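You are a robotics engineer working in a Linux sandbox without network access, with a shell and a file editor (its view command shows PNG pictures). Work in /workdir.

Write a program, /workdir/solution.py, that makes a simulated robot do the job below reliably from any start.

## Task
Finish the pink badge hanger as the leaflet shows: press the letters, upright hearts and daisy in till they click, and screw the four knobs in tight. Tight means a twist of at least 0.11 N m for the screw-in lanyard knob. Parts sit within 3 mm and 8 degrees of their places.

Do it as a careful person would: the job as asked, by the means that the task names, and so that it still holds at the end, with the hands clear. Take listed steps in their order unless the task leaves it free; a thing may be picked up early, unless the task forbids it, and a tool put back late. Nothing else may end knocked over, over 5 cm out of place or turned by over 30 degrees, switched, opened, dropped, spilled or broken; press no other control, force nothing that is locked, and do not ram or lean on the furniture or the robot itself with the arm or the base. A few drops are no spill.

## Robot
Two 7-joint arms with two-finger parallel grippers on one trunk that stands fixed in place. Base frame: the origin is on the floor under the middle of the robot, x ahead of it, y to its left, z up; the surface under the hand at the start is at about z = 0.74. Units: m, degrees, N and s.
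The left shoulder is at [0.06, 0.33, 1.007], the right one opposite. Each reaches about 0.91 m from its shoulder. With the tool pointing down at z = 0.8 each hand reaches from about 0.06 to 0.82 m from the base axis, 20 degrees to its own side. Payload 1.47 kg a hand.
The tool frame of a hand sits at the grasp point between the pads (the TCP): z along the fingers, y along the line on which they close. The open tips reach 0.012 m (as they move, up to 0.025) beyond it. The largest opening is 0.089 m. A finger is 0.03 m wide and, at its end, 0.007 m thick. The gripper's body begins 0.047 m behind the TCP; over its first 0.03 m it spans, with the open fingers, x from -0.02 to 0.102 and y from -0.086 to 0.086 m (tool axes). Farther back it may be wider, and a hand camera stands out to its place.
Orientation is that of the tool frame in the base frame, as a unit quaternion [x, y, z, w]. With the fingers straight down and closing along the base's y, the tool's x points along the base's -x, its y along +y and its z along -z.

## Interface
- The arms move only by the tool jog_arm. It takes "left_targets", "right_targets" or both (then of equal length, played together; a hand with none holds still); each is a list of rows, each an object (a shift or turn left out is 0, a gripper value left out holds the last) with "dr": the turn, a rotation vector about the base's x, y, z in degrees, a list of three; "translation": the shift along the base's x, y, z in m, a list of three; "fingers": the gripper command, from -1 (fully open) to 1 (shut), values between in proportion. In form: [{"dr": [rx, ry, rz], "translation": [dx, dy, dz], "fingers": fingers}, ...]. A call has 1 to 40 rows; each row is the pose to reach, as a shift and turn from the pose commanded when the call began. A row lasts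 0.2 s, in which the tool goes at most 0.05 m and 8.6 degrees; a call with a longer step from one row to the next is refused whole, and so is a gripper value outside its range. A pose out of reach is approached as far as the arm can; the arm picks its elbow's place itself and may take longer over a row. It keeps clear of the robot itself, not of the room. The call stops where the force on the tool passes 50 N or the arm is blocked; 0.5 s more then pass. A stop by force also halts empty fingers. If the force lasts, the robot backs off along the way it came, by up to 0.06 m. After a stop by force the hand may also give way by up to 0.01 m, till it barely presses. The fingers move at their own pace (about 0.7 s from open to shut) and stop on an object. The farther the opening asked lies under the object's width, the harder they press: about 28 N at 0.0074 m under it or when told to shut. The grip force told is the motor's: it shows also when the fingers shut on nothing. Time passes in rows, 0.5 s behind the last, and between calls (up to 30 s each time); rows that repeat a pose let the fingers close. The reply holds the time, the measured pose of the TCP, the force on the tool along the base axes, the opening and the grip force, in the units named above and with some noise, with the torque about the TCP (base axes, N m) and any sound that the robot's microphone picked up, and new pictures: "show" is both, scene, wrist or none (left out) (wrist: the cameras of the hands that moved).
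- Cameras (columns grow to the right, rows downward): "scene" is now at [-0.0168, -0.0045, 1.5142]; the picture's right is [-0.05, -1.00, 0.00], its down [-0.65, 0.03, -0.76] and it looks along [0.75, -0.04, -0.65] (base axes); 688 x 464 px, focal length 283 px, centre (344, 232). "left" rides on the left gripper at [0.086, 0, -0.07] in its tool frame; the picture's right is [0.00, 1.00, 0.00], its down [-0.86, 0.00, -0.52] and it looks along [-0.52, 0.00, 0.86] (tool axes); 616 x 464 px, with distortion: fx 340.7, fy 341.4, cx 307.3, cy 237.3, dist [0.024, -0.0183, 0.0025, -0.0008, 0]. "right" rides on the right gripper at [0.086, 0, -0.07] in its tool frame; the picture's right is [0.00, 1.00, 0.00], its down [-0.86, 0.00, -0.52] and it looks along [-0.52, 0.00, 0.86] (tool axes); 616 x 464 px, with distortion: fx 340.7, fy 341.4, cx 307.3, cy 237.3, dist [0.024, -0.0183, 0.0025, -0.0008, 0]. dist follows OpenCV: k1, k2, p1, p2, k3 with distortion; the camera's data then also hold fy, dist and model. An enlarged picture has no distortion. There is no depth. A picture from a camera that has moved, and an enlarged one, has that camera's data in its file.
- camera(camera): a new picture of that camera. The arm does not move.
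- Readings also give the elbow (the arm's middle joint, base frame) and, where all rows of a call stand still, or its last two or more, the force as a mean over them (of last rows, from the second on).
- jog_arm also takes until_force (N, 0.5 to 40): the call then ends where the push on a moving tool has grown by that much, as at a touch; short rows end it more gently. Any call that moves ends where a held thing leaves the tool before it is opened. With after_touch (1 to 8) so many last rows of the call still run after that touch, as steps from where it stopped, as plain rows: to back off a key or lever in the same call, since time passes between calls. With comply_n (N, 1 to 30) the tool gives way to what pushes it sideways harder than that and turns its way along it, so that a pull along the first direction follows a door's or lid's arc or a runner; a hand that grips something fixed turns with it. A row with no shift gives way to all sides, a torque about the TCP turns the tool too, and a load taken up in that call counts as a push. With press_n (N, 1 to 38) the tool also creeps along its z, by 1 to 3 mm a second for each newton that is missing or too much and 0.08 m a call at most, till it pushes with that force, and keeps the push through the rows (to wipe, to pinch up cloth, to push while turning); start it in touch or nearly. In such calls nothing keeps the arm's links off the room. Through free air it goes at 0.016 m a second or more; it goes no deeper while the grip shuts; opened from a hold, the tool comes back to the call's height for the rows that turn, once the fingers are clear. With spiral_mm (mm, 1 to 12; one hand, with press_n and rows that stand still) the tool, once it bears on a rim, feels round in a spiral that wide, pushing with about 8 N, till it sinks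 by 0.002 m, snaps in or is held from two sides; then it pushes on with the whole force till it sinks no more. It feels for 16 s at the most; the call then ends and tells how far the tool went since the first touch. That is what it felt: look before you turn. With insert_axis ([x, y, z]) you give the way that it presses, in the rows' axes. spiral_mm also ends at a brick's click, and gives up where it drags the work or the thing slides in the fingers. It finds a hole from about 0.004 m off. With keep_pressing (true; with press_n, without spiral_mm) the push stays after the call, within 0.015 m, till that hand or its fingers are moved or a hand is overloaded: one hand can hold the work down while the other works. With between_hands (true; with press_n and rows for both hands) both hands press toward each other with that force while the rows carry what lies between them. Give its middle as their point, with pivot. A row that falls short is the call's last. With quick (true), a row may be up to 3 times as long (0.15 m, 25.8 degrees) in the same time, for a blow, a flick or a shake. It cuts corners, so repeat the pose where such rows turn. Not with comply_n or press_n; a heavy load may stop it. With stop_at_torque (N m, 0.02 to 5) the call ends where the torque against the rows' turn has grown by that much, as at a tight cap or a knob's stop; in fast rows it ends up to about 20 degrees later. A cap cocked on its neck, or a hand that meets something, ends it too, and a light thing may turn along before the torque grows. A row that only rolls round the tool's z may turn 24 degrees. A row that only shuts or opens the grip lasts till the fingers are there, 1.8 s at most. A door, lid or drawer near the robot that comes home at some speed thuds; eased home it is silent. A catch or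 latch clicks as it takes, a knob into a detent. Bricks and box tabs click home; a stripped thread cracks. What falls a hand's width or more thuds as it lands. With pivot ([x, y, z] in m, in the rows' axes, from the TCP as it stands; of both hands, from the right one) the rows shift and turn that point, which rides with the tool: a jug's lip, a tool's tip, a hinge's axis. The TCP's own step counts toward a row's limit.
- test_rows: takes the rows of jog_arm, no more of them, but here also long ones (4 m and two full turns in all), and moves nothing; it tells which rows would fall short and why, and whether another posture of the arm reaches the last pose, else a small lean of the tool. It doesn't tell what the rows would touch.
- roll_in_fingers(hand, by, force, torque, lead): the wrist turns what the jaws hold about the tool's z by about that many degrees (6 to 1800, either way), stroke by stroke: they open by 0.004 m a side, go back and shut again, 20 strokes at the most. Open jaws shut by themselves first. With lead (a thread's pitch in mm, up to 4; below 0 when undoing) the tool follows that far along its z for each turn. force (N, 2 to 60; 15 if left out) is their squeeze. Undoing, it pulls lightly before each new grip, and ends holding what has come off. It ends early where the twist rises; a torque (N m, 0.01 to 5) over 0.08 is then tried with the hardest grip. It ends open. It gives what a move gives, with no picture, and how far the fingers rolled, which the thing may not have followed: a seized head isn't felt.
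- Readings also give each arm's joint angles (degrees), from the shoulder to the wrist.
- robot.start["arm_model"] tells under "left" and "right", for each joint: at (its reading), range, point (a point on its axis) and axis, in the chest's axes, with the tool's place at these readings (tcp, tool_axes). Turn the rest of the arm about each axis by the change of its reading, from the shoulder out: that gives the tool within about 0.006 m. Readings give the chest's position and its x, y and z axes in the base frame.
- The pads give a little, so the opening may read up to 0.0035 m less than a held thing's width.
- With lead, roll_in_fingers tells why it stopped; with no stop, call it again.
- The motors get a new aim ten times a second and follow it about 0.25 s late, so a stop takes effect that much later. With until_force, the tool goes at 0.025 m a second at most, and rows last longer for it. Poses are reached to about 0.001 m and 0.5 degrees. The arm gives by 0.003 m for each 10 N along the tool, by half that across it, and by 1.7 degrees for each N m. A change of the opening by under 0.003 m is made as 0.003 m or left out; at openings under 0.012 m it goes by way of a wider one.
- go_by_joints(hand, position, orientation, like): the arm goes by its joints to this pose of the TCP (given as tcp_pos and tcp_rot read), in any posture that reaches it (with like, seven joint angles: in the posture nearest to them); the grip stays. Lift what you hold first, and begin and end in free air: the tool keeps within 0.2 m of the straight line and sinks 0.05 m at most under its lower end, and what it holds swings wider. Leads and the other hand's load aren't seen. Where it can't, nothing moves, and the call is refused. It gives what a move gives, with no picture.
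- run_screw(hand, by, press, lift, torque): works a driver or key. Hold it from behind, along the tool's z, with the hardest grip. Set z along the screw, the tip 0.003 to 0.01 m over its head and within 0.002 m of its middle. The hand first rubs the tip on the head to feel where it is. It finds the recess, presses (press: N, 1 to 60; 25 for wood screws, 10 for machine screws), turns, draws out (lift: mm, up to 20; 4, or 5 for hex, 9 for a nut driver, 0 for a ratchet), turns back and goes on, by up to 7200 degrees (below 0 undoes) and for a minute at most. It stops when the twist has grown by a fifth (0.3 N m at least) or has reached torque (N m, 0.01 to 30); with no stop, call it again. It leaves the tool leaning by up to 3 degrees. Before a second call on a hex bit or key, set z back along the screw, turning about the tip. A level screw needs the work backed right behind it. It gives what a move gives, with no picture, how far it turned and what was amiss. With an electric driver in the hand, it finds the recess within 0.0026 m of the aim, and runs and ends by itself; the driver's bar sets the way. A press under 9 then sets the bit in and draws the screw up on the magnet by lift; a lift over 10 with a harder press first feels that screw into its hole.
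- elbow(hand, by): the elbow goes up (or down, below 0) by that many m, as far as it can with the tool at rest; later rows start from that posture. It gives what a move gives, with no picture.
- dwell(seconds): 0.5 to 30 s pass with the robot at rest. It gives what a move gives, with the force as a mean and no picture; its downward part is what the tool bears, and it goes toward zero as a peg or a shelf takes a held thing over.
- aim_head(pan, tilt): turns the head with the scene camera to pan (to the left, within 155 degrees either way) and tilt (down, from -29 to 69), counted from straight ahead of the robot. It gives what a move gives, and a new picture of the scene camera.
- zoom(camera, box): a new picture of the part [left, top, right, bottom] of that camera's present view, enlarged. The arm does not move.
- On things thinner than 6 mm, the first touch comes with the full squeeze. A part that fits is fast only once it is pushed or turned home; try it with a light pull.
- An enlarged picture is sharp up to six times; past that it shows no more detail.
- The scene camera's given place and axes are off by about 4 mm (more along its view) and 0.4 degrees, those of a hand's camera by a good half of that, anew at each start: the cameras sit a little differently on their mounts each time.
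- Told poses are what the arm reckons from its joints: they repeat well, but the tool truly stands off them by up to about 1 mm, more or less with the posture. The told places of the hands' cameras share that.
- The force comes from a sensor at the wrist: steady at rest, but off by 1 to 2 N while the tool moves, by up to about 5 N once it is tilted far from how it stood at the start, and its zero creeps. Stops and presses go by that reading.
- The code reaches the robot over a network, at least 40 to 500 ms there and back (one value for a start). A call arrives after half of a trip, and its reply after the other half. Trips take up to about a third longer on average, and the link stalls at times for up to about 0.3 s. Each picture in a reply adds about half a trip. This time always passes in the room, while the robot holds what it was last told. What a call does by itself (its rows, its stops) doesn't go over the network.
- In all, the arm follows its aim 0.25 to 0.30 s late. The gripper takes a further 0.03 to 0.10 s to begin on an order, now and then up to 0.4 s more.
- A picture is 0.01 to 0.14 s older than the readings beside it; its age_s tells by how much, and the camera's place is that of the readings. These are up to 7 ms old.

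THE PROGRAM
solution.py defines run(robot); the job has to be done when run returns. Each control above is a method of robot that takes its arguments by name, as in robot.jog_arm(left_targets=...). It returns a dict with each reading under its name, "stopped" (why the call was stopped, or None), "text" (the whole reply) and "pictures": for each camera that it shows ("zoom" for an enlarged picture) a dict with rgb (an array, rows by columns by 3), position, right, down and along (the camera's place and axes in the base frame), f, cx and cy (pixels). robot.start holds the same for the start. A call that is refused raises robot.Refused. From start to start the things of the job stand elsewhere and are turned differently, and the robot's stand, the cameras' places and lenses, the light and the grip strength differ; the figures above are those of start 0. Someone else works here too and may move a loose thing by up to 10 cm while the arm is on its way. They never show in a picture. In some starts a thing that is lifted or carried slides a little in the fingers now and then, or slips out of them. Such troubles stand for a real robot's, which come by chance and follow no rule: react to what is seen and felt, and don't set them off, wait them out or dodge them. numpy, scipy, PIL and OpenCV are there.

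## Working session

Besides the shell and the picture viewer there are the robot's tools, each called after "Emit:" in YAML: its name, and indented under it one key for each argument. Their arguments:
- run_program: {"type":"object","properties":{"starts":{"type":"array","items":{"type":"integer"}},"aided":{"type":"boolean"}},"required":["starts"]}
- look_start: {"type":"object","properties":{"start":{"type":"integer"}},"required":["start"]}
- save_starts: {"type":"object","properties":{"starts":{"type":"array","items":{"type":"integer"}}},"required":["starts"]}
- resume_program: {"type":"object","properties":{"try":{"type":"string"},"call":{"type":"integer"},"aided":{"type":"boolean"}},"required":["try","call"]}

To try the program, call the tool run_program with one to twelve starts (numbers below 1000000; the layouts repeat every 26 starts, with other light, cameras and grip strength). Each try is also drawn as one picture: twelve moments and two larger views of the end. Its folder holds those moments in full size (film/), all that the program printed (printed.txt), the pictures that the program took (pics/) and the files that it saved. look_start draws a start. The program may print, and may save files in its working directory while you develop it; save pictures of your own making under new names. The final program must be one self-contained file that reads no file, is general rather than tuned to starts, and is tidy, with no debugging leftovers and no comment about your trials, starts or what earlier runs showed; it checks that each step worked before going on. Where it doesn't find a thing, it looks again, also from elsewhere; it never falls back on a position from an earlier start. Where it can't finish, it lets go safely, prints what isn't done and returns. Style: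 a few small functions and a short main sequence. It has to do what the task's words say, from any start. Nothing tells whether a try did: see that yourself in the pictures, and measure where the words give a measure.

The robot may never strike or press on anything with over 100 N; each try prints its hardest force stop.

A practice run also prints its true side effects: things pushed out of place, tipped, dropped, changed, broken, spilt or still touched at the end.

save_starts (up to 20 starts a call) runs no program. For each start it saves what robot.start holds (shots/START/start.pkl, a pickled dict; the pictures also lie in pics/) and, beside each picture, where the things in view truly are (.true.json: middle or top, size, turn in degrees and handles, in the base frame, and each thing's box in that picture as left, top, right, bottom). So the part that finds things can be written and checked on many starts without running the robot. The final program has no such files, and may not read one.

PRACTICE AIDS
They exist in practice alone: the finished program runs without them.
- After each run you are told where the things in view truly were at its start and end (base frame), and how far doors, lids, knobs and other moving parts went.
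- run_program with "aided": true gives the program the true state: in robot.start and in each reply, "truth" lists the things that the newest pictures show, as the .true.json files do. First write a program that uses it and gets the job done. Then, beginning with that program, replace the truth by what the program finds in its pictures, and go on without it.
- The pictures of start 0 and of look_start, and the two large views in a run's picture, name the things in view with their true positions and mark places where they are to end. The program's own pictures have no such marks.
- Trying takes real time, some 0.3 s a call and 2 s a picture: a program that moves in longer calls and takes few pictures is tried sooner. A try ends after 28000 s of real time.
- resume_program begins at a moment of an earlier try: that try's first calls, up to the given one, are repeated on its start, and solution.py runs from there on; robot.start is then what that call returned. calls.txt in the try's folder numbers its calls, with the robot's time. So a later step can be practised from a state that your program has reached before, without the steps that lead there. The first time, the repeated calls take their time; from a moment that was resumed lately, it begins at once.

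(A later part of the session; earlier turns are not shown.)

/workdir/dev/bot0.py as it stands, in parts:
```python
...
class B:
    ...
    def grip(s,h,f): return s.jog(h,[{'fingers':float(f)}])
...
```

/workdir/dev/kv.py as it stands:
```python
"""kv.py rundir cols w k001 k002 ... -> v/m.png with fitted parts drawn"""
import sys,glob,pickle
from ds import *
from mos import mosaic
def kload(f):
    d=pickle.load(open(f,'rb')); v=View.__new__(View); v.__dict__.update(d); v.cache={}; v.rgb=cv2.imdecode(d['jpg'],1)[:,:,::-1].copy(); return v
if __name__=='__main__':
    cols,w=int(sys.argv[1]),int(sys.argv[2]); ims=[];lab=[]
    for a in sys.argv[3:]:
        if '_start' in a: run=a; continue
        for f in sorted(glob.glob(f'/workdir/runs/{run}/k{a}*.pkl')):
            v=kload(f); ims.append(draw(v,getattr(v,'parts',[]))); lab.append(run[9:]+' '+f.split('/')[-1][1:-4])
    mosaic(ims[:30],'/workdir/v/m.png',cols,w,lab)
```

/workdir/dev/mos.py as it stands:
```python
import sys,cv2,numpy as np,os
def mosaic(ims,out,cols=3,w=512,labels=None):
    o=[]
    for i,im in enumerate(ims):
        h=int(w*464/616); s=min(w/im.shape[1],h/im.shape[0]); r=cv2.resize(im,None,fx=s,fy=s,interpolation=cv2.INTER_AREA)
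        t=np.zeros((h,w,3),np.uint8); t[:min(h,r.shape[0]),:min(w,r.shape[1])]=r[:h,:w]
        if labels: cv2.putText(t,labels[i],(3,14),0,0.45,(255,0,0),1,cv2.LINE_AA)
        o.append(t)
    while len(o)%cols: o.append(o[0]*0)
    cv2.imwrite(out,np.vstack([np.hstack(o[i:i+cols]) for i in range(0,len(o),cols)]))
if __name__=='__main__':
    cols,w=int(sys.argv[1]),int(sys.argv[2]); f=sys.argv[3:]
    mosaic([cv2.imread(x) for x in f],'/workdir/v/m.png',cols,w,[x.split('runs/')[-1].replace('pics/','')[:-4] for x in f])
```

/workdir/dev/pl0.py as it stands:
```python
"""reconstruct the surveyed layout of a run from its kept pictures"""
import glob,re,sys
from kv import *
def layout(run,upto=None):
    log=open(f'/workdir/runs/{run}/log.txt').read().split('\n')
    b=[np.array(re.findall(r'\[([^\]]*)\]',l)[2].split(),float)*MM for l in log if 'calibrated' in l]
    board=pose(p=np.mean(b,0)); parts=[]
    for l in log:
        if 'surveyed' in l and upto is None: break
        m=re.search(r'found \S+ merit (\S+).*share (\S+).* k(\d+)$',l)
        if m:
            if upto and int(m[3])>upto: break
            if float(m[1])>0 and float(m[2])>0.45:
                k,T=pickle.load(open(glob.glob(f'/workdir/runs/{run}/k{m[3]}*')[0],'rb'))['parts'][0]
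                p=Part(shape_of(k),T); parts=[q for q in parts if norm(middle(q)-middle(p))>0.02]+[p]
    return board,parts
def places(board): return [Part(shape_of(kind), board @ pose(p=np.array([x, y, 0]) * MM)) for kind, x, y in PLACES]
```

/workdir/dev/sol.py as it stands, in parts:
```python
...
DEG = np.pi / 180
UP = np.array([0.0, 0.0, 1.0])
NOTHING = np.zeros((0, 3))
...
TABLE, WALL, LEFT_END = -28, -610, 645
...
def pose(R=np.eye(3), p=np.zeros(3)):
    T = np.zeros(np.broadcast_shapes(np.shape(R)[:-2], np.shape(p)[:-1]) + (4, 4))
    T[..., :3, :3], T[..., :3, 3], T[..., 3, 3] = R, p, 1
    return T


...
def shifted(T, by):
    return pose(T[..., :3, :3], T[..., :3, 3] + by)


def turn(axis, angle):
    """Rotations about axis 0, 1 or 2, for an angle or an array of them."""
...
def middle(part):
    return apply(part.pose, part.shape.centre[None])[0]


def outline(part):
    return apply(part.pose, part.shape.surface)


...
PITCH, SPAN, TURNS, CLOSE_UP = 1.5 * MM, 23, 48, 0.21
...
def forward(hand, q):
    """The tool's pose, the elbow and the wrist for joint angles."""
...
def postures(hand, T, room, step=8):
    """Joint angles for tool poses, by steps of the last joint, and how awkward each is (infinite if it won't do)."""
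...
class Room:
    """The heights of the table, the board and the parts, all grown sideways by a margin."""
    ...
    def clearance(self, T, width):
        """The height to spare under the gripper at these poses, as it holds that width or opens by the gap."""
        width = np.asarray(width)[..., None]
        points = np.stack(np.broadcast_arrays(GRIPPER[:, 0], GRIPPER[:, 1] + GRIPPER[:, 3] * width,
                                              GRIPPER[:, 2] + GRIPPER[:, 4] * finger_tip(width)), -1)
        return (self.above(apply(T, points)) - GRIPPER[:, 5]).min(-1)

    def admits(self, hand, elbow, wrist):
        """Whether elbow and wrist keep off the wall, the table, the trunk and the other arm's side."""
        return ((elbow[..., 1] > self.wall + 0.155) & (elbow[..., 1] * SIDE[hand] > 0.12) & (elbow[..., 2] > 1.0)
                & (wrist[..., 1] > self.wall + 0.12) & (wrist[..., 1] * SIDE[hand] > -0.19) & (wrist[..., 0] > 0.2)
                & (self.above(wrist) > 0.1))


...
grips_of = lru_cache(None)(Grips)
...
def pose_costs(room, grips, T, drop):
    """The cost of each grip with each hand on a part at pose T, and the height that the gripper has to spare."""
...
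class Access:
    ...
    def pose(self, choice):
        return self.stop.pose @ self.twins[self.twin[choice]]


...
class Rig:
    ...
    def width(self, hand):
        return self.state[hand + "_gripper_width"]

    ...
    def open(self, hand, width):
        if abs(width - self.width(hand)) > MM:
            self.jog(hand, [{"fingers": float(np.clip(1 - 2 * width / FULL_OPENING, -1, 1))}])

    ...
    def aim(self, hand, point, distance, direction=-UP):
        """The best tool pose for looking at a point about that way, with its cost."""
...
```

```bash
cd /workdir/dev; cat > t.py <<'E'
from pl0 import *
import sol
sol.note=lambda *a:print(*a)
def diag(run,kind,xy,upto=None):
    board,parts=layout(run,upto)
    p=min([q for q in parts if q.shape.kind==kind],key=lambda q:norm(middle(q)[:2]-xy))
    print(run,kind,middle(p),'up in part',p.pose[2,:3],'z axis',p.pose[:3,2],'board',board[:3,3], 'low',outline(p)[:,2].min())
    room=Room(board,[q for q in parts if q is not p]); g=grips_of(p.shape)
    cost,spare=pose_costs(room,g,p.pose,0.02)
    print(' finite spare',np.isfinite(spare).sum(),'max spare',spare.max(),'>0',(spare>0).sum(),' >-2',(spare>-0.002).sum(),'ik ok',np.isfinite(cost).sum((1,2)),'both',(np.isfinite(cost)&(spare>0)).sum((1,2)))
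    i=np.argsort(-spare.max(1))[:4]
    for k in i: print('   ',spare[k].max(),(p.pose@g.pose[k,spare[k].argmax()])[:3,1:3].T.ravel(),g.width[k,0],cost[:,k].min(1))
diag('013_start3','A',[0.729,-0.506])
diag('013_start22','heart',[0.743,-0.501])
E
python t.py; cd ..; grep -n -B12 -A12 "left the tool" runs/013_start5/log.txt | cut -c1-220; grep -n -B3 -A3 "no grip" runs/013_start0/log.txt | cut -c1-200
```

```text
013_start3 A [ 0.729 -0.511  0.753] up in part [-0.401 -0.916  0.007] z axis [-0.002 -1.     0.007] board [ 0.556 -0.075  0.768] low 0.7390912631170219
 finite spare 4066 max spare -0.0012266473673691258 >0 0  >-2 12 ik ok [  0 938] both [0 0]
    -0.0012266473673691258 [ 1.    -0.002  0.02   0.02  -0.007 -1.   ] 0.05617816804803043 [  inf 1.689]
    -0.0012266473673691258 [-1.     0.002 -0.02   0.02  -0.007 -1.   ] 0.05617816804803043 [  inf 1.678]
    -0.001985911989717336 [-1.     0.002 -0.02   0.02   0.167 -0.986] 0.05617816804803043 [  inf 2.574]
    -0.001985911989717336 [ 1.    -0.002  0.02   0.02   0.167 -0.986] 0.05617816804803043 [  inf 2.561]
013_start22 heart [ 0.746 -0.503  0.764] up in part [-0.637  0.002  0.771] z axis [ 0.067 -0.633  0.771] board [ 0.557 -0.126  0.769] low 0.7499697555313483
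 finite spare 10514 max spare 0.007121712618584498 >0 248  >-2 464 ik ok [   0 1507] both [0 0]
    0.007121712618584498 [ 0.762 -0.466 -0.449 -0.38   0.24  -0.893] 0.026021529547664953 [inf inf]
    0.007121712618584498 [-0.762  0.466  0.449 -0.38   0.24  -0.893] 0.02602152954766495 [inf inf]
    0.006348820249459798 [-0.762  0.466  0.449 -0.536 -0.066 -0.842] 0.02602152954766495 [inf inf]
    0.006348820249459798 [ 0.762 -0.466 -0.449 -0.536 -0.066 -0.842] 0.026021529547664953 [inf inf]
113-[194 473s]   best stop place inf [0.58 0.05 0.77] 1.00
114-[194 473s] TROUBLE no grip will do for the A
115-[196 480s] inspect letter right [ 0.42 -0.31  0.76] k084 [-0.55  0.94  1.56]
116-[198 483s]   found A merit 42.11 rival 27.48 share 0.67 [ 424.   -311.69  741.24] tilt 93.56 k085
117-[200 488s]   found A merit 58.06 rival 32.93 share 0.63 [ 423.49 -310.56  755.67] tilt 89.97 k086
118-[200 488s]   best stop table 213.98 [ 0.35 -0.03  0.76] 0.00
119-[200 488s] MOVE A right to table pick z [-0.   -0.02 -1.  ] put z [ 0.02  0.02 -1.  ] w 56.18
120-[203 496s]   see A right share 0.80 moved [ 1.04 -0.9  -2.11] [-0.2   0.62 -0.29] k087
121-[206 506s]   shut -0.88 [-1.2, 0.7, 3.0] off [-0.76  0.07  2.97]
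122-[207 508s]   held 0.82 shift [ 0.07 -2.82  1.64] turn [-6.83  0.47  0.48] k088
123-[207 508s]   best stop table 200.90 [ 0.34 -0.04  0.76] 0.00
124-[208 512s] posture off [-49.71 -45.28  24.11   1.81  51.48  22.15  90.4 ] [-19.99  11.38  59.39 144.99  -6.58  24.35  44.  ]
125:[208 512s] TROUBLE the right arm was stopped: stopped (right hand): the held thing left the tool; the commanded pose is now the measured one
126-[212 518s] inspect letter right [ 0.43 -0.27  0.76] k089 [-0.39]
127-[214 522s]   found A merit 47.12 rival 34.97 share 0.57 [ 422.07 -285.71  756.26] tilt 89.61 k090
128-[216 527s]   found A merit 30.72 rival 9.55 share 0.61 [ 422.94 -286.12  754.87] tilt 90.56 k091
129-[218 532s] surveyed ['E', 'daisy', 'G', 'heart', 'knob', 'knob', 'D', 'knob', 'heart', 'S', 'knob', 'A']
130-[218 532s]   best stop place inf [0.58 0.05 0.77] 1.00
131-[218 532s] TROUBLE no grip will do for the A
132-[220 538s] inspect letter right [ 0.42 -0.29  0.75] k094 [-0.57  0.84  1.16]
133-[222 541s]   found A merit 52.83 rival 33.79 share 0.52 [ 422.19 -285.91  756.1 ] tilt 89.58 k095
134-[224 547s]   found A merit 57.76 rival 25.04 share 0.63 [ 422.48 -286.07  755.16] tilt 90.12 k096
135-[224 547s]   best stop place inf [0.58 0.05 0.77] 1.00
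136-[224 547s] TROUBLE no grip will do for the A
137-[226 554s] inspect letter right [ 0.42 -0.29  0.76] k097 [-0.57  0.85  1.16]
181-[347 662s]   shut -0.52 [0.4, 0.4, -0.5] off [ 0.13 -0.14 -0.1 ]
182-[348 665s]   held 0.70 shift [-3.18  0.26  4.92] turn [113.59  -1.41  88.91] k097
183-[348 665s]   best stop place inf [ 0.58 -0.2   0.77] 1.00
184:[348 665s] TROUBLE no grip will do for the heart
185-[356 688s] inspect heart right [ 0.34 -0.    0.76] k098 [-1.05]
186-[358 691s]   found heart merit 72.24 rival 59.56 share 0.93 [340.52  -4.02 751.64] tilt 38.60 k099
187-[360 698s]   found heart merit 64.76 rival 41.55 share 0.78 [340.6   -3.92 752.5 ] tilt 39.39 k100
```

```bash
cd /workdir
for s in 0 25 5 22 3 13; do echo "== $s"; python - <<E
import re
out=[];cur=None
for l in open('runs/013_start$s/log.txt'):
    l2=re.sub(r'\s+',' ',l.split('] ',1)[1].strip())
    if l2.startswith('MOVE'): cur=[l2.split()[1],l2.split()[2][0],l2.split()[4]]; out.append(cur)
    elif cur is None or cur[2]=='table': continue
    elif l2.startswith('holes shown'): cur.append('n'+l2.split()[2])
    elif l2.startswith('holes'): cur.append('h'+re.findall(r'\[[^\]]*\]',l2)[0]+' t'+re.findall(r'\[[^\]]*\]',l2)[1].split()[-1].strip(']'))
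    elif l2.startswith(('pushed','spiral')): cur.append(l2[:3].upper()+re.findall(r'\[[^\]]*\]',l2)[0])
    elif l2.startswith('seat?'): cur.append('seat'+l2[5:].replace('lean','l').replace('twist','tw'))
    elif l2.startswith('pressed'): cur.append('P'+l2.split()[1]+('!' if 'snap' in l2 else ''))
    elif l2.startswith('rolled'): cur.append('r'+l2.split()[1])
    elif l2.startswith('knob ends'): cur.append('end'+l2[9:])
    elif l2.startswith('TROUBLE'): cur.append('TR')
for c in out:
    if c[2]!='table': print(' '.join(dict.fromkeys(c))[:230])
E
done; grep -h heard runs/013_start*/log.txt; grep -c pop runs/013_start*/trace.txt
```

```text
== 0
B l place n4 h[-0.88 -0.09 -0.84] t0.88 seat [-0.62 -0.07 0.35] l 0.25 tw 0.07 P24!
A r place n5 h[ 0.61 -0.66 -0.01] t6.61 PUS[-0.28 -0.82 6.31] SPI[-1.18 -0.62 0.01] seat [-0.38 -0.79 0.17] l 1.14 tw -0.11 P24!
D r place n5 h[ 0.26 -0.63 0.33] t1.92 seat [ 0.17 -1.58 1.19] l 0.72 tw -0.52 P24!
G l place n4 h[ 0.06 -0.6 -0.11] t0.97 seat [-0.18 -0.36 0.55] l 0.79 tw 0.03 P24!
E l place TR
E l place n6 h[-0.56 -1.28 -0.15] t-0.05 seat [-0.16 -1.02 1.27] l 0.55 tw -0.10 P24!
S r place n3 h[ 0.3 -1.05 0.04] t6.97 SPI[ 1.48 0.84 -0.03] seat [1.79 0.12 0.69] l 0.41 tw 0.33 P24!
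heart l place n1 h[ 0.72 1.01 -0.13] t6.14 PUS[-0.13 -0.25 -0.16] seat [0.51 1.35 0.06] l 0.74 tw 0.44 P24!
heart r place TR
heart r place TR
heart r place TR
heart r place TR
heart r place n2 h[0.87 0.35 0.03] t5.89 PUS[-0.21 -0.03 -0.31] seat [0.34 0.53 0.07] l 0.96 tw 0.14 P24!
daisy l place n3 h[-0.04 1.02 -0.08] t6.64 PUS[-0.22 -0.04 0.54] seat [0.25 0.69 0.35] l 0.82 tw -0.07 P24!
knob l place n2 h[ 0.07 0.53 -0.48] t5.14 seat [0.31 1.23 5.1 ] l 0.59 tw 0.20 n1 seat [-0.21 1.16 4.87] l 0.44 tw 0.14 r980.00 r900.00 r259.00 r1.00 end [-0.83 0.33 -1.47] True
knob r place n1 h[-0.37 -0.42 -0.13] t5.43 seat [ 0.24 -0.74 5.87] l 0.39 tw -0.20 seat [ 0.01 -0.89 5.42] l 0.26 tw -0.17 r1210.00 r920.00 r11.00 end [-0.34 -1.51 -0.47] True
knob r place n2 h[ 0.11 -1.39 0.12] t6.03 seat [ 0.23 -1.52 5.74] l 0.36 tw 0.19 n1 seat [-0.03 -1.15 5.51] l 0.23 tw 0.19 r1210.00 r930.00 r2.00 end [-0.56 -1.39 -0.19] True
knob r place n1 h[ 0.13 -0.24 -0.08] t5.57 seat [-0.02 -0.71 5.65] l 0.39 tw 0.26 n0 seat [-0.42 -1.16 5.47] l 0.20 tw 0.15 r990.00 r910.00 r263.00 r1.00 end [-0.38 -1.09 -0.41] True
== 25
B l place n3 h[0.37 1.18 0.8 ] t1.07 seat [0.47 1.33 1.47] l 0.26 tw -0.25 P24!
A r place n2 h[ 1.05 -0.93 -0.25] t0.52 seat [ 0.88 -0.82 0.74] l 0.53 tw 0.02 P24!
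D r place n6 h[ 1.5 -0.8 -0.58] t6.32 PUS[-0.04 -0.25 0.12] seat [ 1.92 -1.33 0.21] l 0.70 tw -0.11 P24!
G r place n6 h[ 1.53 -0.67 -0.52] t6.74 SPI[ 0.13 -0.54 0.14] seat [ 1.92 -1.23 0. ] l 0.42 tw 0.05 P24!
E r place n5 h[ 1.96 -1.38 -0.12] t0.85 seat [ 1.7 -0.95 0.54] l 0.15 tw -0.37 P24!
S r place n2 h[ 1.06 -0.4 -0.23] t0.85 seat [ 1.21 -0.44 0.97] l 0.53 tw -0.41 P24!
heart l place n2 h[0.67 0.75 0.13] t5.45 PUS[0.02 0.32 0.05] seat [0.61 1.05 0.36] l 0.90 tw -0.18 P24!
heart r place n1 h[ 0.63 -0.79 0.29] t7.08 SPI[ 0.77 -2.31 -1.12] seat [ 1.44 -2.79 -1.06] l 1.04 tw -0.38 P24!
daisy l place n2 h[-1.76 1.37 -0.9 ] t7.89 SPI[-0.15 -0.51 1.29] seat [-1.91 0.46 0.95] l 0.91 tw -0.36 P24!
knob l place n1 h[-0.32 -0.44 0.16] t5.72 seat [-0.38 -0.21 6.02] l 0.31 tw 0.05 seat [-0.81 -1.14 6.28] l 0.38 tw 0.02 r1170.00 r900.00 r85.00 r2.00 end [-1.42 2.04 0.01] True
knob l place n2 h[-0.87 2.88 -0.19] t5.89 seat [-0.94 2.24 6.14] l 0.25 tw 0.33 n1 seat [-0.52 2.24 6.37] l 0.15 tw 0.31 r940.00 r900.00 r310.00 r1.00 end [-1.62 2.27 0.04] True
knob r place n2 h[ 0.31 -0.16 -0.26] t8.36 SPI[ 1.01 -3.74 4.06] seat [ 0.5 -4.23 5.29] l 0.33 tw -0.33
knob r place n2 h[-0.11 -2.94 -0.65] t5.29 seat [-0.47 -2.42 4.66] l 0.15 tw -0.07 n1 seat [-0.19 -2.61 4.58] l 0.16 tw -0.02 r940.00 r910.00 r284.00 r1.00 end [ 0.56 -2.47 -0.92] True
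knob r place n1 h[ 1.31 -2.88 -0.39] t4.84 seat [ 0.71 -2.41 4.51] l 0.27 tw -0.24 n0 seat [ 0.23 -2.85 4.25] l 0.20 tw -0.21 r950.00 r900.00 r284.00 r1.00 end [-0.16 -2.48 -1.3 ] True
== 5
B l place n7 h[-1.06 0.41 -0.41] t6.62 PUS[ 0.33 -0.29 6.62] SPI[ 0.23 0.61 -0.38] seat [-0.86 1.29 -0.45] l 0.72 tw -0.17 P24! TR
D r place n8 h[ 1.02 -0.06 0.69] t1.08 seat [1.5 0.43 1.67] l 0.14 tw -0.54 P24!
G r place n6 h[ 0.95 -0.25 0.44] t6.23 PUS[ 0.26 -0.07 0.83] seat [ 1.41 -0.4 1.19] l 0.60 tw -0.27 P24!
E l place n7 h[ 0.48 1.1 -0.69] t0.03 seat [0.62 1.32 0.15] l 0.58 tw 0.22 P24!
S r place n2 h[ 1.25 -0.61 -0.16] t7.76 SPI[-2.08 -2.04 0.06] seat [-0.44 -1.94 1.47] l 0.74 tw -0.47 P24!
heart l place n3 h[-1.77 -0.55 -0.8 ] t7.24 SPI[ 2.58 -1.14 0.44] seat [ 0.18 -0.8 -0.51] l 0.43 tw 1.67 P24!
daisy l place n5 h[-1.16 0.75 -0.56] t5.56 PUS[-0.12 0.52 -0.44] seat [-0.84 0.78 -0.28] l 0.63 tw -0.09 P24!
knob l place n4 h[-0.18 0.38 -0.55] t8.28 SPI[ 2.04 -0.17 4.38] seat [ 1.74 -0. 4.7 ] l 0.40 tw -0.45 n3 seat [0.52 0.03 4.59] l 0.32 tw -0.44 r1030.00 r900.00 r232.00 r1.00 end [-1.09 1.33 -0.9 ] True
knob r place n2 h[ 0.09 -0.69 -0.02] t8.19 SPI[-0.78 -1.73 3.49] seat [-0.59 -1.75 4.94] l 0.72 tw 0.25 seat [-0.53 -2.26 5.82] l 0.19 tw 0.24 r1180.00 r900.00 r85.00 r1.00 end [-0.92 -1.5 -0.11] True
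knob r place
== 22
B l place n5 h[-0.22 1.94 -1.06] t6.47 PUS[-0.47 0.96 6.17] SPI[-1.57 1.66 -0.13] seat [-0.76 2.7 -0.17] l 0.06 tw -0.01 P24!
A r place n5 h[-0.96 -0.55 0.61] t7.34 SPI[-0.73 -0.83 -0.16] seat [-1.75 -1.43 1.04] l 0.74 tw -0.51 P24!
D r place n7 h[-1.21 -1.33 0.72] t6.34 PUS[-0.09 0.09 0.34] seat [-0.6 -1.53 1.34] l 0.93 tw -0.19 P24!
G r place n5 h[-0.83 -1.62 0.55] t7.27 SPI[-2.21 -1.5 -1.53] seat [-1.38 -2.48 1.13] l 0.37 tw 0.77 P24!
E l place TR
E l place TR
E l place TR
E l place n4 h[ 2.1 1.54 -0.24] t SPI[ 1.01 -2.4 -2.2 ] seat [0.69 1.67 0.46] l 0.54 tw 0.03 P24!
S r place n4 h[-1.81 -1.58 0.59] t7.58 SPI[-0.85 1.25 -0.32] seat [-2.46 -0.9 1.36] l 0.59 tw 0.12 P24!
heart r place n3 h[-1.17 -0.2 0.55] t SPI[ 0.46 -0.2 -0. ] seat [-0.98 -0.9 1.08] l 0.76 tw -0.41 P24! TR
daisy l place n2 h[ 0.53 1.91 -0.34] t0.89 seat [0.85 1.51 0.71] l 0.52 tw 0.71 P24!
knob r place n2 h[-1.68 -1.54 -0.01] t5.91 seat [-1.58 -2.37 5.58] l 0.41 tw 0.10 n1 seat [-1.31 -1.84 6.09] l 0.16 tw 0.10 r1010.00 r900.00 r232.00 r1.00 end [-1.89 -1.99 -0.21] True
knob r place n2 h[-1.28 -1.47 0.58] t5.72 seat [-0.86 -1.75 6.45] l 0.52 tw -0.06 n1 seat [-0.69 -1.51 6.17] l 0.44 tw -0.06 r1200.00 r900.00 r40.00 r1.00 end [-1.26 -2.17 1.2 ] True TR
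knob r place n0 h[0. 0. 0.] t7.03 SPI[-3.31 -0.41 1.13] TR
knob r place
knob r place TR
knob r place TR
knob r place TR seat [ -5.32 -11.11 6.25] l 0.26 tw 0.08
knob r place n0 h[0. 0. 0.] t n1 h[0.51 1.27 0.04] t9.91 SPI[-6.35 -5.13 5.81] seat [-5.74 -3.91 5.82] l 1.07 tw -0.46
knob r place TR
== 3
B l place n7 h[-0.1 -0.47 0.07] t SPI[0.27 0.4 0.5 ] seat [ 0.19 -0.21 0.85] l 0.42 tw 0.18 P24! TR
D r place n7 h[-0.39 0.84 -0.27] t7.01 SPI[-0.13 -0.16 0.41] seat [0.11 1. 0.51] l 0.98 tw 0.52 P24!
G r place n5 h[ 0.43 1. -0.36] t0.31 seat [ 0.71 1.43 -0.07] l 0.76 tw 0.27 P24!
E l place n3 h[ 1.13 -0.28 0.23] t6.87 SPI[-2.18 1.86 1.17] seat [-0.34 0.65 1.08] l 0.06 tw -0.25 P24!
S r place n3 h[-0.38 1.16 -0.26] t0.66 seat [-0.48 1.5 0.26] l 0.14 tw -0.05 P24!
heart r place n4 h[-0.32 0.91 -0.26] t5.68 PUS[-0.16 -0.53 -0.22] seat [-0.41 1.4 -0.08] l 0.12 tw -0.27 P24!
heart r place n1 h[0.28 0.91 0.07] t6.64 PUS[-0.23 0. 5.94] SPI[ 3.07 0.4 -1.26] seat [1.25 1.51 4.52] l 19.27 tw -4.88
heart r place n3 h[-0.62 1.73 -0.29] t6.21 PUS[ 0.3 -0.1 6.21] SPI[ 2.6 0.4 -3.19] seat [ 1.42 1.88 -1.93] l 1.71 tw -0.63 P24!
daisy l place n5 h[-0.01 -0.96 0.23] t7.19 SPI[-0.13 0.49 0.69] seat [ 0.03 -0.68 0.94] l 0.78 tw -0.00 P24!
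knob l place n2 h[-0.08 -0.71 0.45] t5.71 seat [-0.29 -0.88 5.86] l 0.39 tw -0.06 n3 seat [-0.23 -0.27 5.52] l 0.27 tw -0.04 r1170.00 r900.00 r85.00 r1.00 end [-0.56 0.01 -0.36] True
knob r place n2 h[-0.96 1.52 -0.06] t5.79 seat [-0.9 1.88 5.3 ] l 0.36 tw -0.06 seat [-1.2 0.68 4.97] l 0.31 tw -0.05 r1010.00 r900.00 r232.00 r14.00 end [-0.59 -0.27 -0.57] True
knob l place n1 h[-0.71 -1.8 0.14] t5.57 seat [-0.61 -1.5 5.73] l 0.63 tw -0.13 seat [-0.16 -1.48 5.66] l 0.27 tw -0.15 r990.00 r900.00 r258.00 r1.00 end [ 0.88 -0.04 -0.58] True
knob r place n1 h[1.07 0.66 0.1 ] t7.93 SPI[-0.8 -1.06 4.73] seat [ 0.08 -0.44 5.36] l 0.37 tw 0.19 n0 seat [-0.42 -0.34 4.99] l 0.31 tw 0.14 r1170.00 r1014.00 r1.00 end [-0.91 -0.37 -0.5 ] True
== 13
B r place n4 h[ 0.05 -0.49 -0.47] t PUS[ 0.1 -0.29 0.5 ] seat [ 0.35 -0.59 0.44] l 0.85 tw 0.12 P24!
A r place n7 h[-0.38 -0.86 -0.46] t7.07 SPI[-1.49 -0.24 0.37] seat [-1.53 -1.39 -0.35] l 1.22 tw 0.10 P24!
D r place TR
D r place n7 h[-0.24 -0.75 -0.27] t0.99 seat [-0.48 -0.6 0.93] l 1.30 tw -0.23 P24!
G r place n5 h[-0.42 -0.76 -0.56] t0.19 seat [-0.38 -0.94 -0.14] l 0.65 tw 0.06 P24!
E r place n6 h[-0.17 -0.83 -0.31] t1.15 seat [ 0.32 -0.37 0.49] l 0.70 tw 0.21 P24!
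S r place n3 h[-0.42 -1.11 -0.7 ] t0.79 seat [-0.47 -1.22 0.27] l 0.41 tw -0.00 P24!
daisy r place n3 h[-0.22 -0.85 -0.27] t SPI[-1.16 -1.82 0.1 ] seat [-0.7 -1.92 0.11] l 0.67 tw 0.13 P24!
knob r place n3 h[-0.34 -1.29 -0.2 ] t5.63 seat [ 0.3 -1.41 5.33] l 0.58 tw 0.21 n2 seat [-0.62 -1.28 4.99] l 0.47 tw 0.19 r1200.00 r900.00 r41.00 r1.00 end [-0.18 -0.81 -0.63] True
knob r place n1 h[ 0.91 -0.7 -0.16] t5.64 seat [ 0.59 -0.1 5.36] l 0.59 tw -0.36 n0 seat [-0.12 -0.69 4.93] l 0.47 tw -0.35 r980.00 r900.00 r264.00 r1.00 end [-0.61 -0.95 -0.65] True
knob r place n2 h[ 0.05 -1.38 -0. ] t5.25 seat [ 0.16 -1.63 5.16] l 0.26 tw -0.03 seat [ 0.32 -0.92 4.93] l 0.52 tw 0.01
[588 1700s] heard snapsnapsnapsnapsnapsnapsnapsnapsnap cpu 59.59
[601 1730s] heard snapsnapsnapsnapsnapsnapsnapsnapsnap cpu 72.05
[691 2128s] heard snapsnapsnapsnapsnapsnapsnapsnap cpu 141.43
runs/013_start0/trace.txt:0
runs/013_start13/trace.txt:0
runs/013_start22/trace.txt:0
runs/013_start25/trace.txt:0
runs/013_start3/trace.txt:0
runs/013_start5/trace.txt:0
```

```bash
cd /workdir; grep -n "found heart" runs/013_start13/log.txt | head -12 | cut -c1-150; sed -n 1,60p runs/013_start13/log.txt | grep -E "inspect heart|surveyed" | cut -c1-160; cd dev; python kv.py 4 400 013_start13 001 002 03[3-9] 125 126 127
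```

```text
34:[98 177s]   found heart merit 52.84 rival 41.71 share 0.75 [ 574.59 -651.92  747.57] tilt 90.13 k034
35:[100 182s]   found heart merit 37.61 rival 15.97 share 0.60 [ 574.77 -652.16  748.79] tilt 90.24 k035
37:[104 189s]   found heart merit 7.61 rival 4.97 share 0.66 [394.21 389.03 801.15] tilt 84.56 k037
38:[106 192s]   found heart merit -9.63 rival 0 share 0.40 [422.92 390.8  774.06] tilt 101.38 k038
39:[111 200s]   found heart merit -12.84 rival 0 share 0.41 [431.47 390.28 756.59] tilt 75.02 k039
158:[319 598s]   found heart merit 46.69 rival 43.04 share 0.77 [351.18  -0.54 745.72] tilt 90.05 k087
159:[321 603s]   found heart merit 40.67 rival 21.84 share 0.67 [351.79  -0.54 748.32] tilt 88.31 k088
166:[338 633s]   found heart merit 47.82 rival 34.17 share 0.97 [349.2    1.03 738.88] tilt 90.11 k092
167:[340 636s]   found heart merit 39.97 rival 11.50 share 0.57 [349.03   1.23 750.05] tilt 89.40 k093
174:[357 666s]   found heart merit 44.17 rival 41.05 share 0.74 [350.8    2.46 745.95] tilt 90.05 k097
175:[359 669s]   found heart merit 44.16 rival 13.99 share 0.56 [350.89   2.38 749.96] tilt 89.39 k098
182:[376 699s]   found heart merit 44.20 rival 38.08 share 0.74 [350.72   2.58 745.79] tilt 90.25 k102
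[96 175s] inspect heart right [ 0.57 -0.65  0.76] k033 [-0.78  1.34]
[102 187s] inspect heart right [0.39 0.38 0.76] k036 []
[117 209s] surveyed ['G', 'B', 'knob', 'daisy', 'E', 'knob', 'knob', 'D', 'S', 'A', 'heart', 'knob']
```

View /workdir/v/m.png

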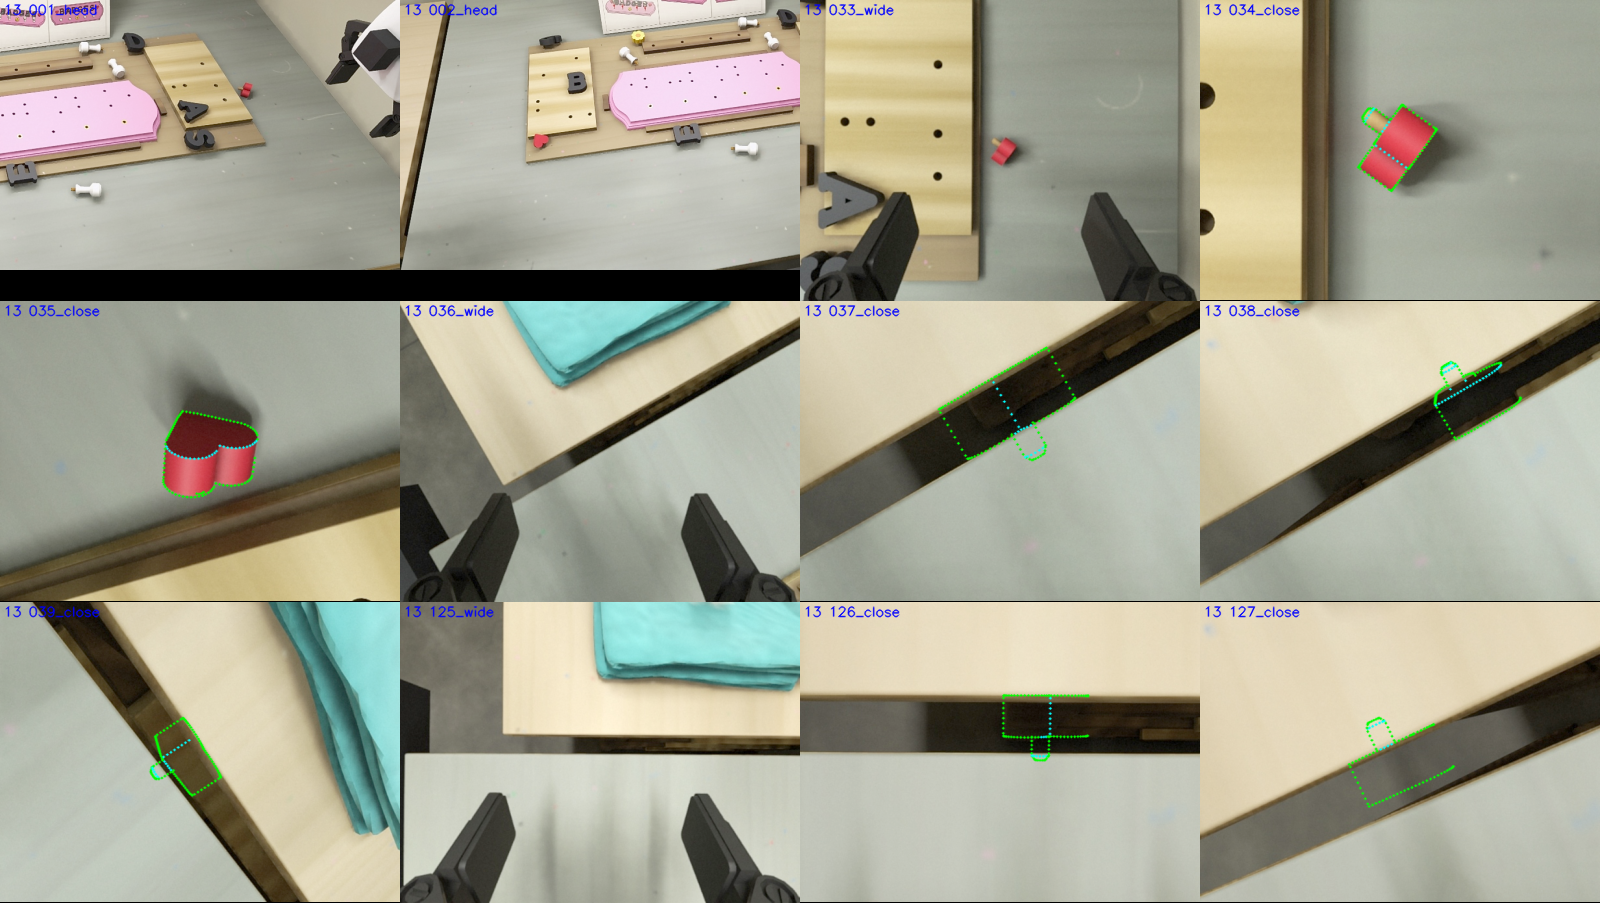

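```bash
cd /workdir; grep -n "no free way" runs/013_start{0,25,22,13}/log.txt | cut -c1-100; grep -n -B3 "no free way" runs/013_start0/log.txt | cut -c1-170; grep -h refused runs/013_start0/log.txt | head -3 | cut -c1-700; head -c 1500 runs/013_start0/calls.txt; grep -n -i "refus" runs/013_start0/calls.txt | head -3 | cut -c1-600
```

```text
runs/013_start0/log.txt:103:[195 382s] TROUBLE the left arm has no free way
runs/013_start0/log.txt:161:[306 597s] TROUBLE the right arm has no free way
runs/013_start0/log.txt:167:[319 618s] TROUBLE the right arm has no free way
runs/013_start0/log.txt:173:[332 636s] TROUBLE the right arm has no free way
runs/013_start25/log.txt:47:[106 202s] TROUBLE the left arm has no free way
runs/013_start25/log.txt:53:[119 224s] TROUBLE the left arm has no free way
runs/013_start22/log.txt:116:[221 436s] TROUBLE the left arm has no free way
runs/013_start22/log.txt:122:[235 456s] TROUBLE the left arm has no free way
runs/013_start22/log.txt:128:[248 477s] TROUBLE the left arm has no free way
runs/013_start22/log.txt:355:[616 1528s] TROUBLE the right arm has no free way
runs/013_start13/log.txt:77:[166 307s] TROUBLE the right arm has no free way
runs/013_start13/log.txt:97:[198 367s] TROUBLE the left arm has no free way
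runs/013_start13/log.txt:186:[382 712s] TROUBLE the left arm has no free way
runs/013_start13/log.txt:200:[419 785s] TROUBLE the left arm has no free way
runs/013_start13/log.txt:214:[456 857s] TROUBLE the left arm has no free way
runs/013_start13/log.txt:225:[488 914s] TROUBLE the left arm has no free way
runs/013_start13/log.txt:265:[581 1100s] TROUBLE the left arm has no free way
100-[188 374s] === DONE G
101-[188 374s]   best stop place 9.64 [ 0.59 -0.09  0.77] 1.00
102-[188 374s] MOVE E left to place pick z [-0.03 -0.11 -0.99] put z [-0.31 -0.4  -0.87] w 60.82
103:[195 382s] TROUBLE the left arm has no free way
--
158-[301 590s] === DONE heart
159-[301 590s]   best stop place 12.85 [ 0.58 -0.2   0.77] 1.00
160-[301 590s] MOVE heart right to place pick z [-0.07  0.11 -0.99] put z [ 0.63  0.12 -0.77] w 29.32
161:[306 597s] TROUBLE the right arm has no free way
--
164-[313 610s]   found heart merit 62.82 rival 41.37 share 0.76 [ 723.38 -180.78  762.07] tilt 39.73 k087
165-[313 610s]   best stop place 14.15 [ 0.58 -0.2   0.77] 1.00
166-[313 610s] MOVE heart right to place pick z [-0.07  0.1  -0.99] put z [ 0.63  0.12 -0.77] w 29.32
167:[319 618s] TROUBLE the right arm has no free way
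--
170-[326 628s]   found heart merit 62.38 rival 43.09 share 0.76 [ 723.23 -180.56  761.61] tilt 39.66 k090
171-[326 628s]   best stop place 13.16 [ 0.58 -0.2   0.77] 1.00
172-[326 628s] MOVE heart right to place pick z [-0.07  0.1  -0.99] put z [ 0.63  0.12 -0.77] w 29.32
173:[332 636s] TROUBLE the right arm has no free way
[423 815s] refused go_by_joints {'hand': 'left', 'position': [0.5075904241054299, 0.10792358047567291, 0.864697298586567], 'like': [-72.57771157187044, -27.479500073882964, 105.5059837338406, 133.15318275590815, -2.7852197276517585, 26.741612042039097, -110.0], 'orientation': [-0.24976785630959386, 0.9329332763027632, 0.06817751354564804, 0.2502066077629351]} [-10.8  33.1  19.  129.1 -20.8 -31.4  -6.6]
[425 818s] refused go_by_joints {'hand': 'left', 'position': [0.5075904241054299, 0.10792358047567291, 0.864697298586567], 'like': [-72.57771157187044, -27.479500073882964, 105.5059837338406, 133.15318275590815, -2.7852197276517585, 26.741612042039097, -110.0], 'orientation': [-0.24976785630959386, 0.9329332763027632, 0.06817751354564804, 0.2502066077629351]} [-42.    2.7  62.9 131.2  -8.4  -2.2 -61.3]
[484 1224s] refused go_by_joints {'hand': 'right', 'position': [0.35451791765929963, -0.004738658338163292, 0.8040165006631446], 'like': [-59.378422868148164, -31.401177779544515, 117.0083821038323, 130.68612018883877, 1.4348851931315145, 41.45609473076184, 103.99999999999999], 'orientation': [0.8952455122774182, -0.3758576725419002, 0.22132272957178373, 0.09100951660910919]} [ 31.3  50.2 -25.9  77.8 -15.   50.8  58.9]
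1 3.0 s go_by_joints
2 4.1 s dwell
3 5.8 s go_by_joints
4 7.0 s dwell
5 7.1 s camera
6 12.5 s go_by_joints
7 13.6 s dwell
8 13.7 s camera
9 15.5 s go_by_joints
10 16.7 s dwell
11 16.8 s camera
12 19.0 s go_by_joints
13 20.1 s dwell
14 23.0 s go_by_joints
15 24.1 s dwell
16 24.2 s camera
17 26.3 s go_by_joints
18 27.4 s dwell
19 27.5 s camera
20 29.3 s go_by_joints
21 30.5 s dwell
22 30.6 s camera
23 32.8 s go_by_joints
24 33.9 s dwell
25 34.0 s zoom
26 34.3 s zoom
27 34.5 s zoom
28 36.8 s go_by_joints
29 37.9 s dwell
30 38.0 s camera
31 39.1 s go_by_joints
32 40.2 s dwell
33 40.3 s zoom
34 44.4 s go_by_joints
35 45.5 s dwell
36 45.6 s zoom
37 47.9 s go_by_joints
38 49.1 s dwell
39 49.2 s camera
40 50.2 s go_by_joints
41 51.3 s dwell
42 51.5 s zoom
43 55.9 s go_by_joints
44 57.0 s dwell
45 57.2 s zoom
46 60.5 s go_by_joints
47 61.7 s dwell
48 61.8 s camera
49 62.9 s go_by_joints
50 64.0 s dwell
51 64.1 s zoom
52 67.6 s go_by_joints
53 68.7 s dwell
54 68.8 s zoom
55 73.3 s go_by_joints
56 74.4 s dwell
57 74.5 s camera
58 75.5 s go_by_joints
59 76.7 s dwell
60 76.8 s zoom
61 80.6 s go_by_joints
62 81.7 s dwell
63 81.8 s zoom
64 85.5 s go_by_joints
65 86.7 s dwell
66 86.8 s camera
67 87.8 s go_by_joints
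68 89.0 s dwell
69 89.1 s zoom
70 91.1 s go_by_joints
71 92.2 s dwell
72 92.3 s zoom
73 95.3 s go_by_joints
74 96.4 s dwell
75 96.5 s camera
76 97.5 s go_by_joints
77 98.6 s dwell
78 98.8 s zoom
79 101.3 s go_by_joints
80 102.4 s dwell
81 102.6 s zoom
82 106.6 s go_by_joints
83 10
```

```bash
cd /workdir/dev; cat > t.py <<'E'
from pl0 import *
import sol
board,parts=layout('013_start13')
room=Room(board,parts)
class R(Rig):
    def __init__(s,hand,q): s.q={hand:q}; s.room=room; s.load={hand:NOTHING}
    def joints(s,h): return s.q[h]
    def width(s,h): return 0.03
hand='left'
P=pose(turn(2, np.pi / 2) @ turn(0, np.pi), [0.33, 0.43, 1.0])
q,c=postures(hand,P,room,1); q0=q[c.argmin()]; print('park',q0/DEG)
r=R(hand,q0)
for pt in ([0.483,0.147,0.76],[0.351,0.002,0.75]):
    cost,T=r.aim(hand,np.array(pt),CLOSE_UP); print(cost,T[:3,3],T[:3,2],T[:3,0])
    for rise in (0,.03,.06,.1):
        q,c=postures(hand,shifted(T,rise*UP),room,1); c=c+0.25*norm(q-q0,axis=1); o=np.argsort(c)[:np.isfinite(c).sum()]
        print(' rise',rise,len(o))
        for g in q[o[::4][:3]]:
            tools,el,wr=forward(hand,np.linspace(q0,g,40))
            print('   ',(g/DEG).round(),'spare',room.clearance(tools,0.03).min(),'elbow y',el[:,1].min(),'z',el[:,2].min(),'wrist x',wr[:,0].min(),room.admits(hand,el,wr).all())
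E
python t.py
```

```text
park [-19.697 -37.874  -0.5   144.495  -0.32   73.378  70.   ]
0.5375108580684803 [0.451 0.128 0.866] [ 0.446  0.258 -0.857] [0.742 0.429 0.515]
 rise 0 141
    [-48. -23.  85. 145. -14.  26.  81.] spare -0.041243428465909136 elbow y 0.21489895481287238 z 1.2705123436216215 wrist x 0.2585833608202711 True
    [-48. -21.  84. 145. -17.  26.  83.] spare -0.04280285123746954 elbow y 0.21998547867295845 z 1.2705123436216215 wrist x 0.2585833608202711 True
    [-47. -20.  84. 145. -20.  27.  85.] spare -0.044732408009424816 elbow y 0.22524299982103324 z 1.2705123436216215 wrist x 0.2585833608202711 True
 rise 0.03 143
    [-36. -20.  72. 143. -19.  32.  82.] spare -0.04106149649708526 elbow y 0.2408339347957219 z 1.2705123436216215 wrist x 0.2585833608202711 True
    [-37. -21.  73. 143. -16.  31.  80.] spare -0.039782908995695275 elbow y 0.2348540509963801 z 1.2705123436216215 wrist x 0.2585833608202711 True
    [-31. -16.  67. 143. -25.  33.  87.] spare -0.04514693239302905 elbow y 0.2566682786713995 z 1.2705123436216215 wrist x 0.2585833608202711 True
 rise 0.06 143
    [-19. -17.  55. 141. -24.  38.  84.] spare -0.04026696866815251 elbow y 0.27082820039112643 z 1.2705123436216215 wrist x 0.2585833608202711 True
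    [-15. -15.  52. 141. -27.  39.  86.] spare -0.041451757550111344 elbow y 0.27824730248203206 z 1.2705123436216215 wrist x 0.2585833608202711 True
    [-26. -21.  62. 141. -17.  37.  79.] spare -0.03724287274691986 elbow y 0.2533406177833642 z 1.2705123436216215 wrist x 0.2585833608202711 True
 rise 0.1 142
    [ -9. -19.  45. 138. -22.  44.  80.] spare -0.03523408208137593 elbow y 0.28377009833187106 z 1.2705123436216215 wrist x 0.2585833608202711 True
    [ -4. -17.  41. 138. -24.  45.  82.] spare -0.03592634801801788 elbow y 0.28377009833187106 z 1.2705123436216215 wrist x 0.2585833608202711 True
    [-18. -22.  53. 138. -15.  43.  75.] spare -0.03451424361738433 elbow y 0.26494284187901124 z 1.2705123436216215 wrist x 0.2585833608202711 True
0.6878481480378301 [ 0.319 -0.017  0.856] [ 0.446  0.258 -0.857] [0.742 0.429 0.515]
 rise 0 53
    [ 40.   7.  26. 132. -43.  55. 126.] spare -0.045087703344400064 elbow y 0.2596802983152209 z 1.2705123436216215 wrist x 0.2112246380263474 True
    [ 22.   9.  45. 132. -46.  57. 128.] spare -0.04832411538229033 elbow y 0.2651537878493736 z 1.2705123436216215 wrist x 0.2135955674367166 True
    [ 90.   6. -24. 133. -37.  51. 122.] spare -0.04515459842341709 elbow y 0.24945657156431428 z 1.2705123436216215 wrist x 0.2064768319842134 True
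 rise 0.03 59
    [ 32.   3.  35. 131. -39.  58. 122.] spare -0.04260687610653604 elbow y 0.2731675589081692 z 1.2705123436216215 wrist x 0.20647683198421296 True
    [  0.   7.  68. 130. -44.  61. 125.] spare -0.046829219990398706 elbow y 0.28100883091694445 z 1.2705123436216215 wrist x 0.21003788767344858 True
    [ -6.  10.  75. 130. -47.  63. 127.] spare -0.05173228030890855 elbow y 0.28377009833187106 z 1.2705123436216215 wrist x 0.21241065170452111 True
 rise 0.06 60
    [  1.  -1.  66. 130. -35.  60. 117.] spare -0.040829267568644266 elbow y 0.2818150397679189 z 1.2705123436216215 wrist x 0.20056074028410906 True
    [-25.   6.  94. 129. -42.  64. 122.] spare -0.04861887784286436 elbow y 0.27734245003870706 z 1.2705123436216215 wrist x 0.2064768319842133 True
    [-22.  11.  93. 128. -46.  68. 125.] spare -0.05224978180904329 elbow y 0.2819657737734624 z 1.2705123436216215 wrist x 0.2100378876734485 True
 rise 0.1 60
    [-43.   9. 114. 125. -42.  71. 120.] spare -0.05007631439415763 elbow y 0.2682873357494801 z 1.2705123436216215 wrist x 0.2041057398227676 True
    [-36.  12. 108. 125. -44.  73. 122.] spare -0.05202798801312849 elbow y 0.274379412725966 z 1.2705123436216215 wrist x 0.2064768319842133 True
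    [-30.  18. 104. 125. -48.  77. 125.] spare -0.0556314792725894 elbow y 0.2802921839451471 z 1.2705123436216215 wrist x 0.21003788767344816 True
```

```bash
cd /workdir
python - <<'E'
import re,glob,collections,numpy as np
D=collections.defaultdict(list)
for f in glob.glob('runs/013_start*/log.txt'):
    prev=''
    L=[re.sub(r'\s+',' ',l.split('] ',1)[1].strip()) for l in open(f)]
    for i,l in enumerate(L):
        if l.startswith('MOVE'): kind=l.split()[1]; kind='letter' if len(kind)==1 else kind; nh=0
        if l.startswith('see '):
            st='pick' if L[i-1].startswith('MOVE') else 'seated'
            D[st,kind].append(float(l.split()[4]))
        if l.startswith('held'): D['held%d'%min(nh,1),kind].append(float(l.split()[1])); nh+=1
        if l.startswith('fingertips'): D['tips',kind].append(float(re.findall(r'\[([^\]]*)\]',l)[0].split()[2]))
        if l.startswith('eased'): D['eased',kind].append(float(re.findall(r'\[([^\]]*)\]',l)[0].split()[2]))
        if l.startswith('shut'): D['shut',kind].append(float(l.split()[1]))
        if l.startswith('touched'): D['touched',kind].append(float(re.findall(r'\[([^\]]*)\]',l)[0].split()[2]))
for k in sorted(D): print(k,len(D[k]),np.percentile(D[k],[0,10,50,90,100]).round(2))
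E
```

```text
('eased', 'daisy') 6 [-1.46 -1.2  -0.44  0.58  0.65]
('eased', 'heart') 8 [-1.96 -1.95 -0.72  0.06  0.15]
('eased', 'letter') 34 [-1.6  -1.3  -0.26  0.68  0.81]
('held0', 'daisy') 6 [0.73 0.77 0.82 0.84 0.84]
('held0', 'heart') 59 [0.7  0.74 0.79 0.82 0.9 ]
('held0', 'knob') 36 [0.41 0.52 0.64 0.74 0.79]
('held0', 'letter') 40 [0.64 0.67 0.77 0.84 0.87]
('held1', 'daisy') 6 [0.76 0.76 0.8  0.86 0.86]
('held1', 'heart') 9 [0.57 0.67 0.77 0.85 0.87]
('held1', 'knob') 33 [0.26 0.52 0.64 0.7  0.9 ]
('held1', 'letter') 34 [0.6  0.65 0.74 0.82 0.84]
('pick', 'daisy') 6 [0.86 0.87 0.88 0.89 0.89]
('pick', 'heart') 59 [0.69 0.77 0.91 0.93 0.95]
('pick', 'knob') 36 [0.63 0.73 0.84 0.9  0.94]
('pick', 'letter') 40 [0.7  0.74 0.8  0.86 0.93]
('seated', 'daisy') 6 [0.86 0.87 0.9  0.92 0.92]
('seated', 'heart') 9 [0.72 0.73 0.82 0.94 0.95]
('seated', 'knob') 60 [0.2  0.54 0.65 0.74 0.86]
('seated', 'letter') 34 [0.69 0.76 0.82 0.89 0.91]
('shut', 'daisy') 6 [0.15 0.55 1.   1.2  1.35]
('shut', 'heart') 59 [-0.52 -0.32 -0.32 -0.02  0.1 ]
('shut', 'knob') 37 [-1.1 -0.7 -0.2  0.   0. ]
('shut', 'letter') 40 [-1.4  -1.   -0.1   0.21  0.3 ]
('tips', 'daisy') 6 [-0.36 -0.15  0.56  1.54  1.65]
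('tips', 'heart') 8 [-0.76 -0.54  0.4   0.89  1.02]
('tips', 'letter') 34 [-0.58 -0.28  0.69  1.6   1.71]
```

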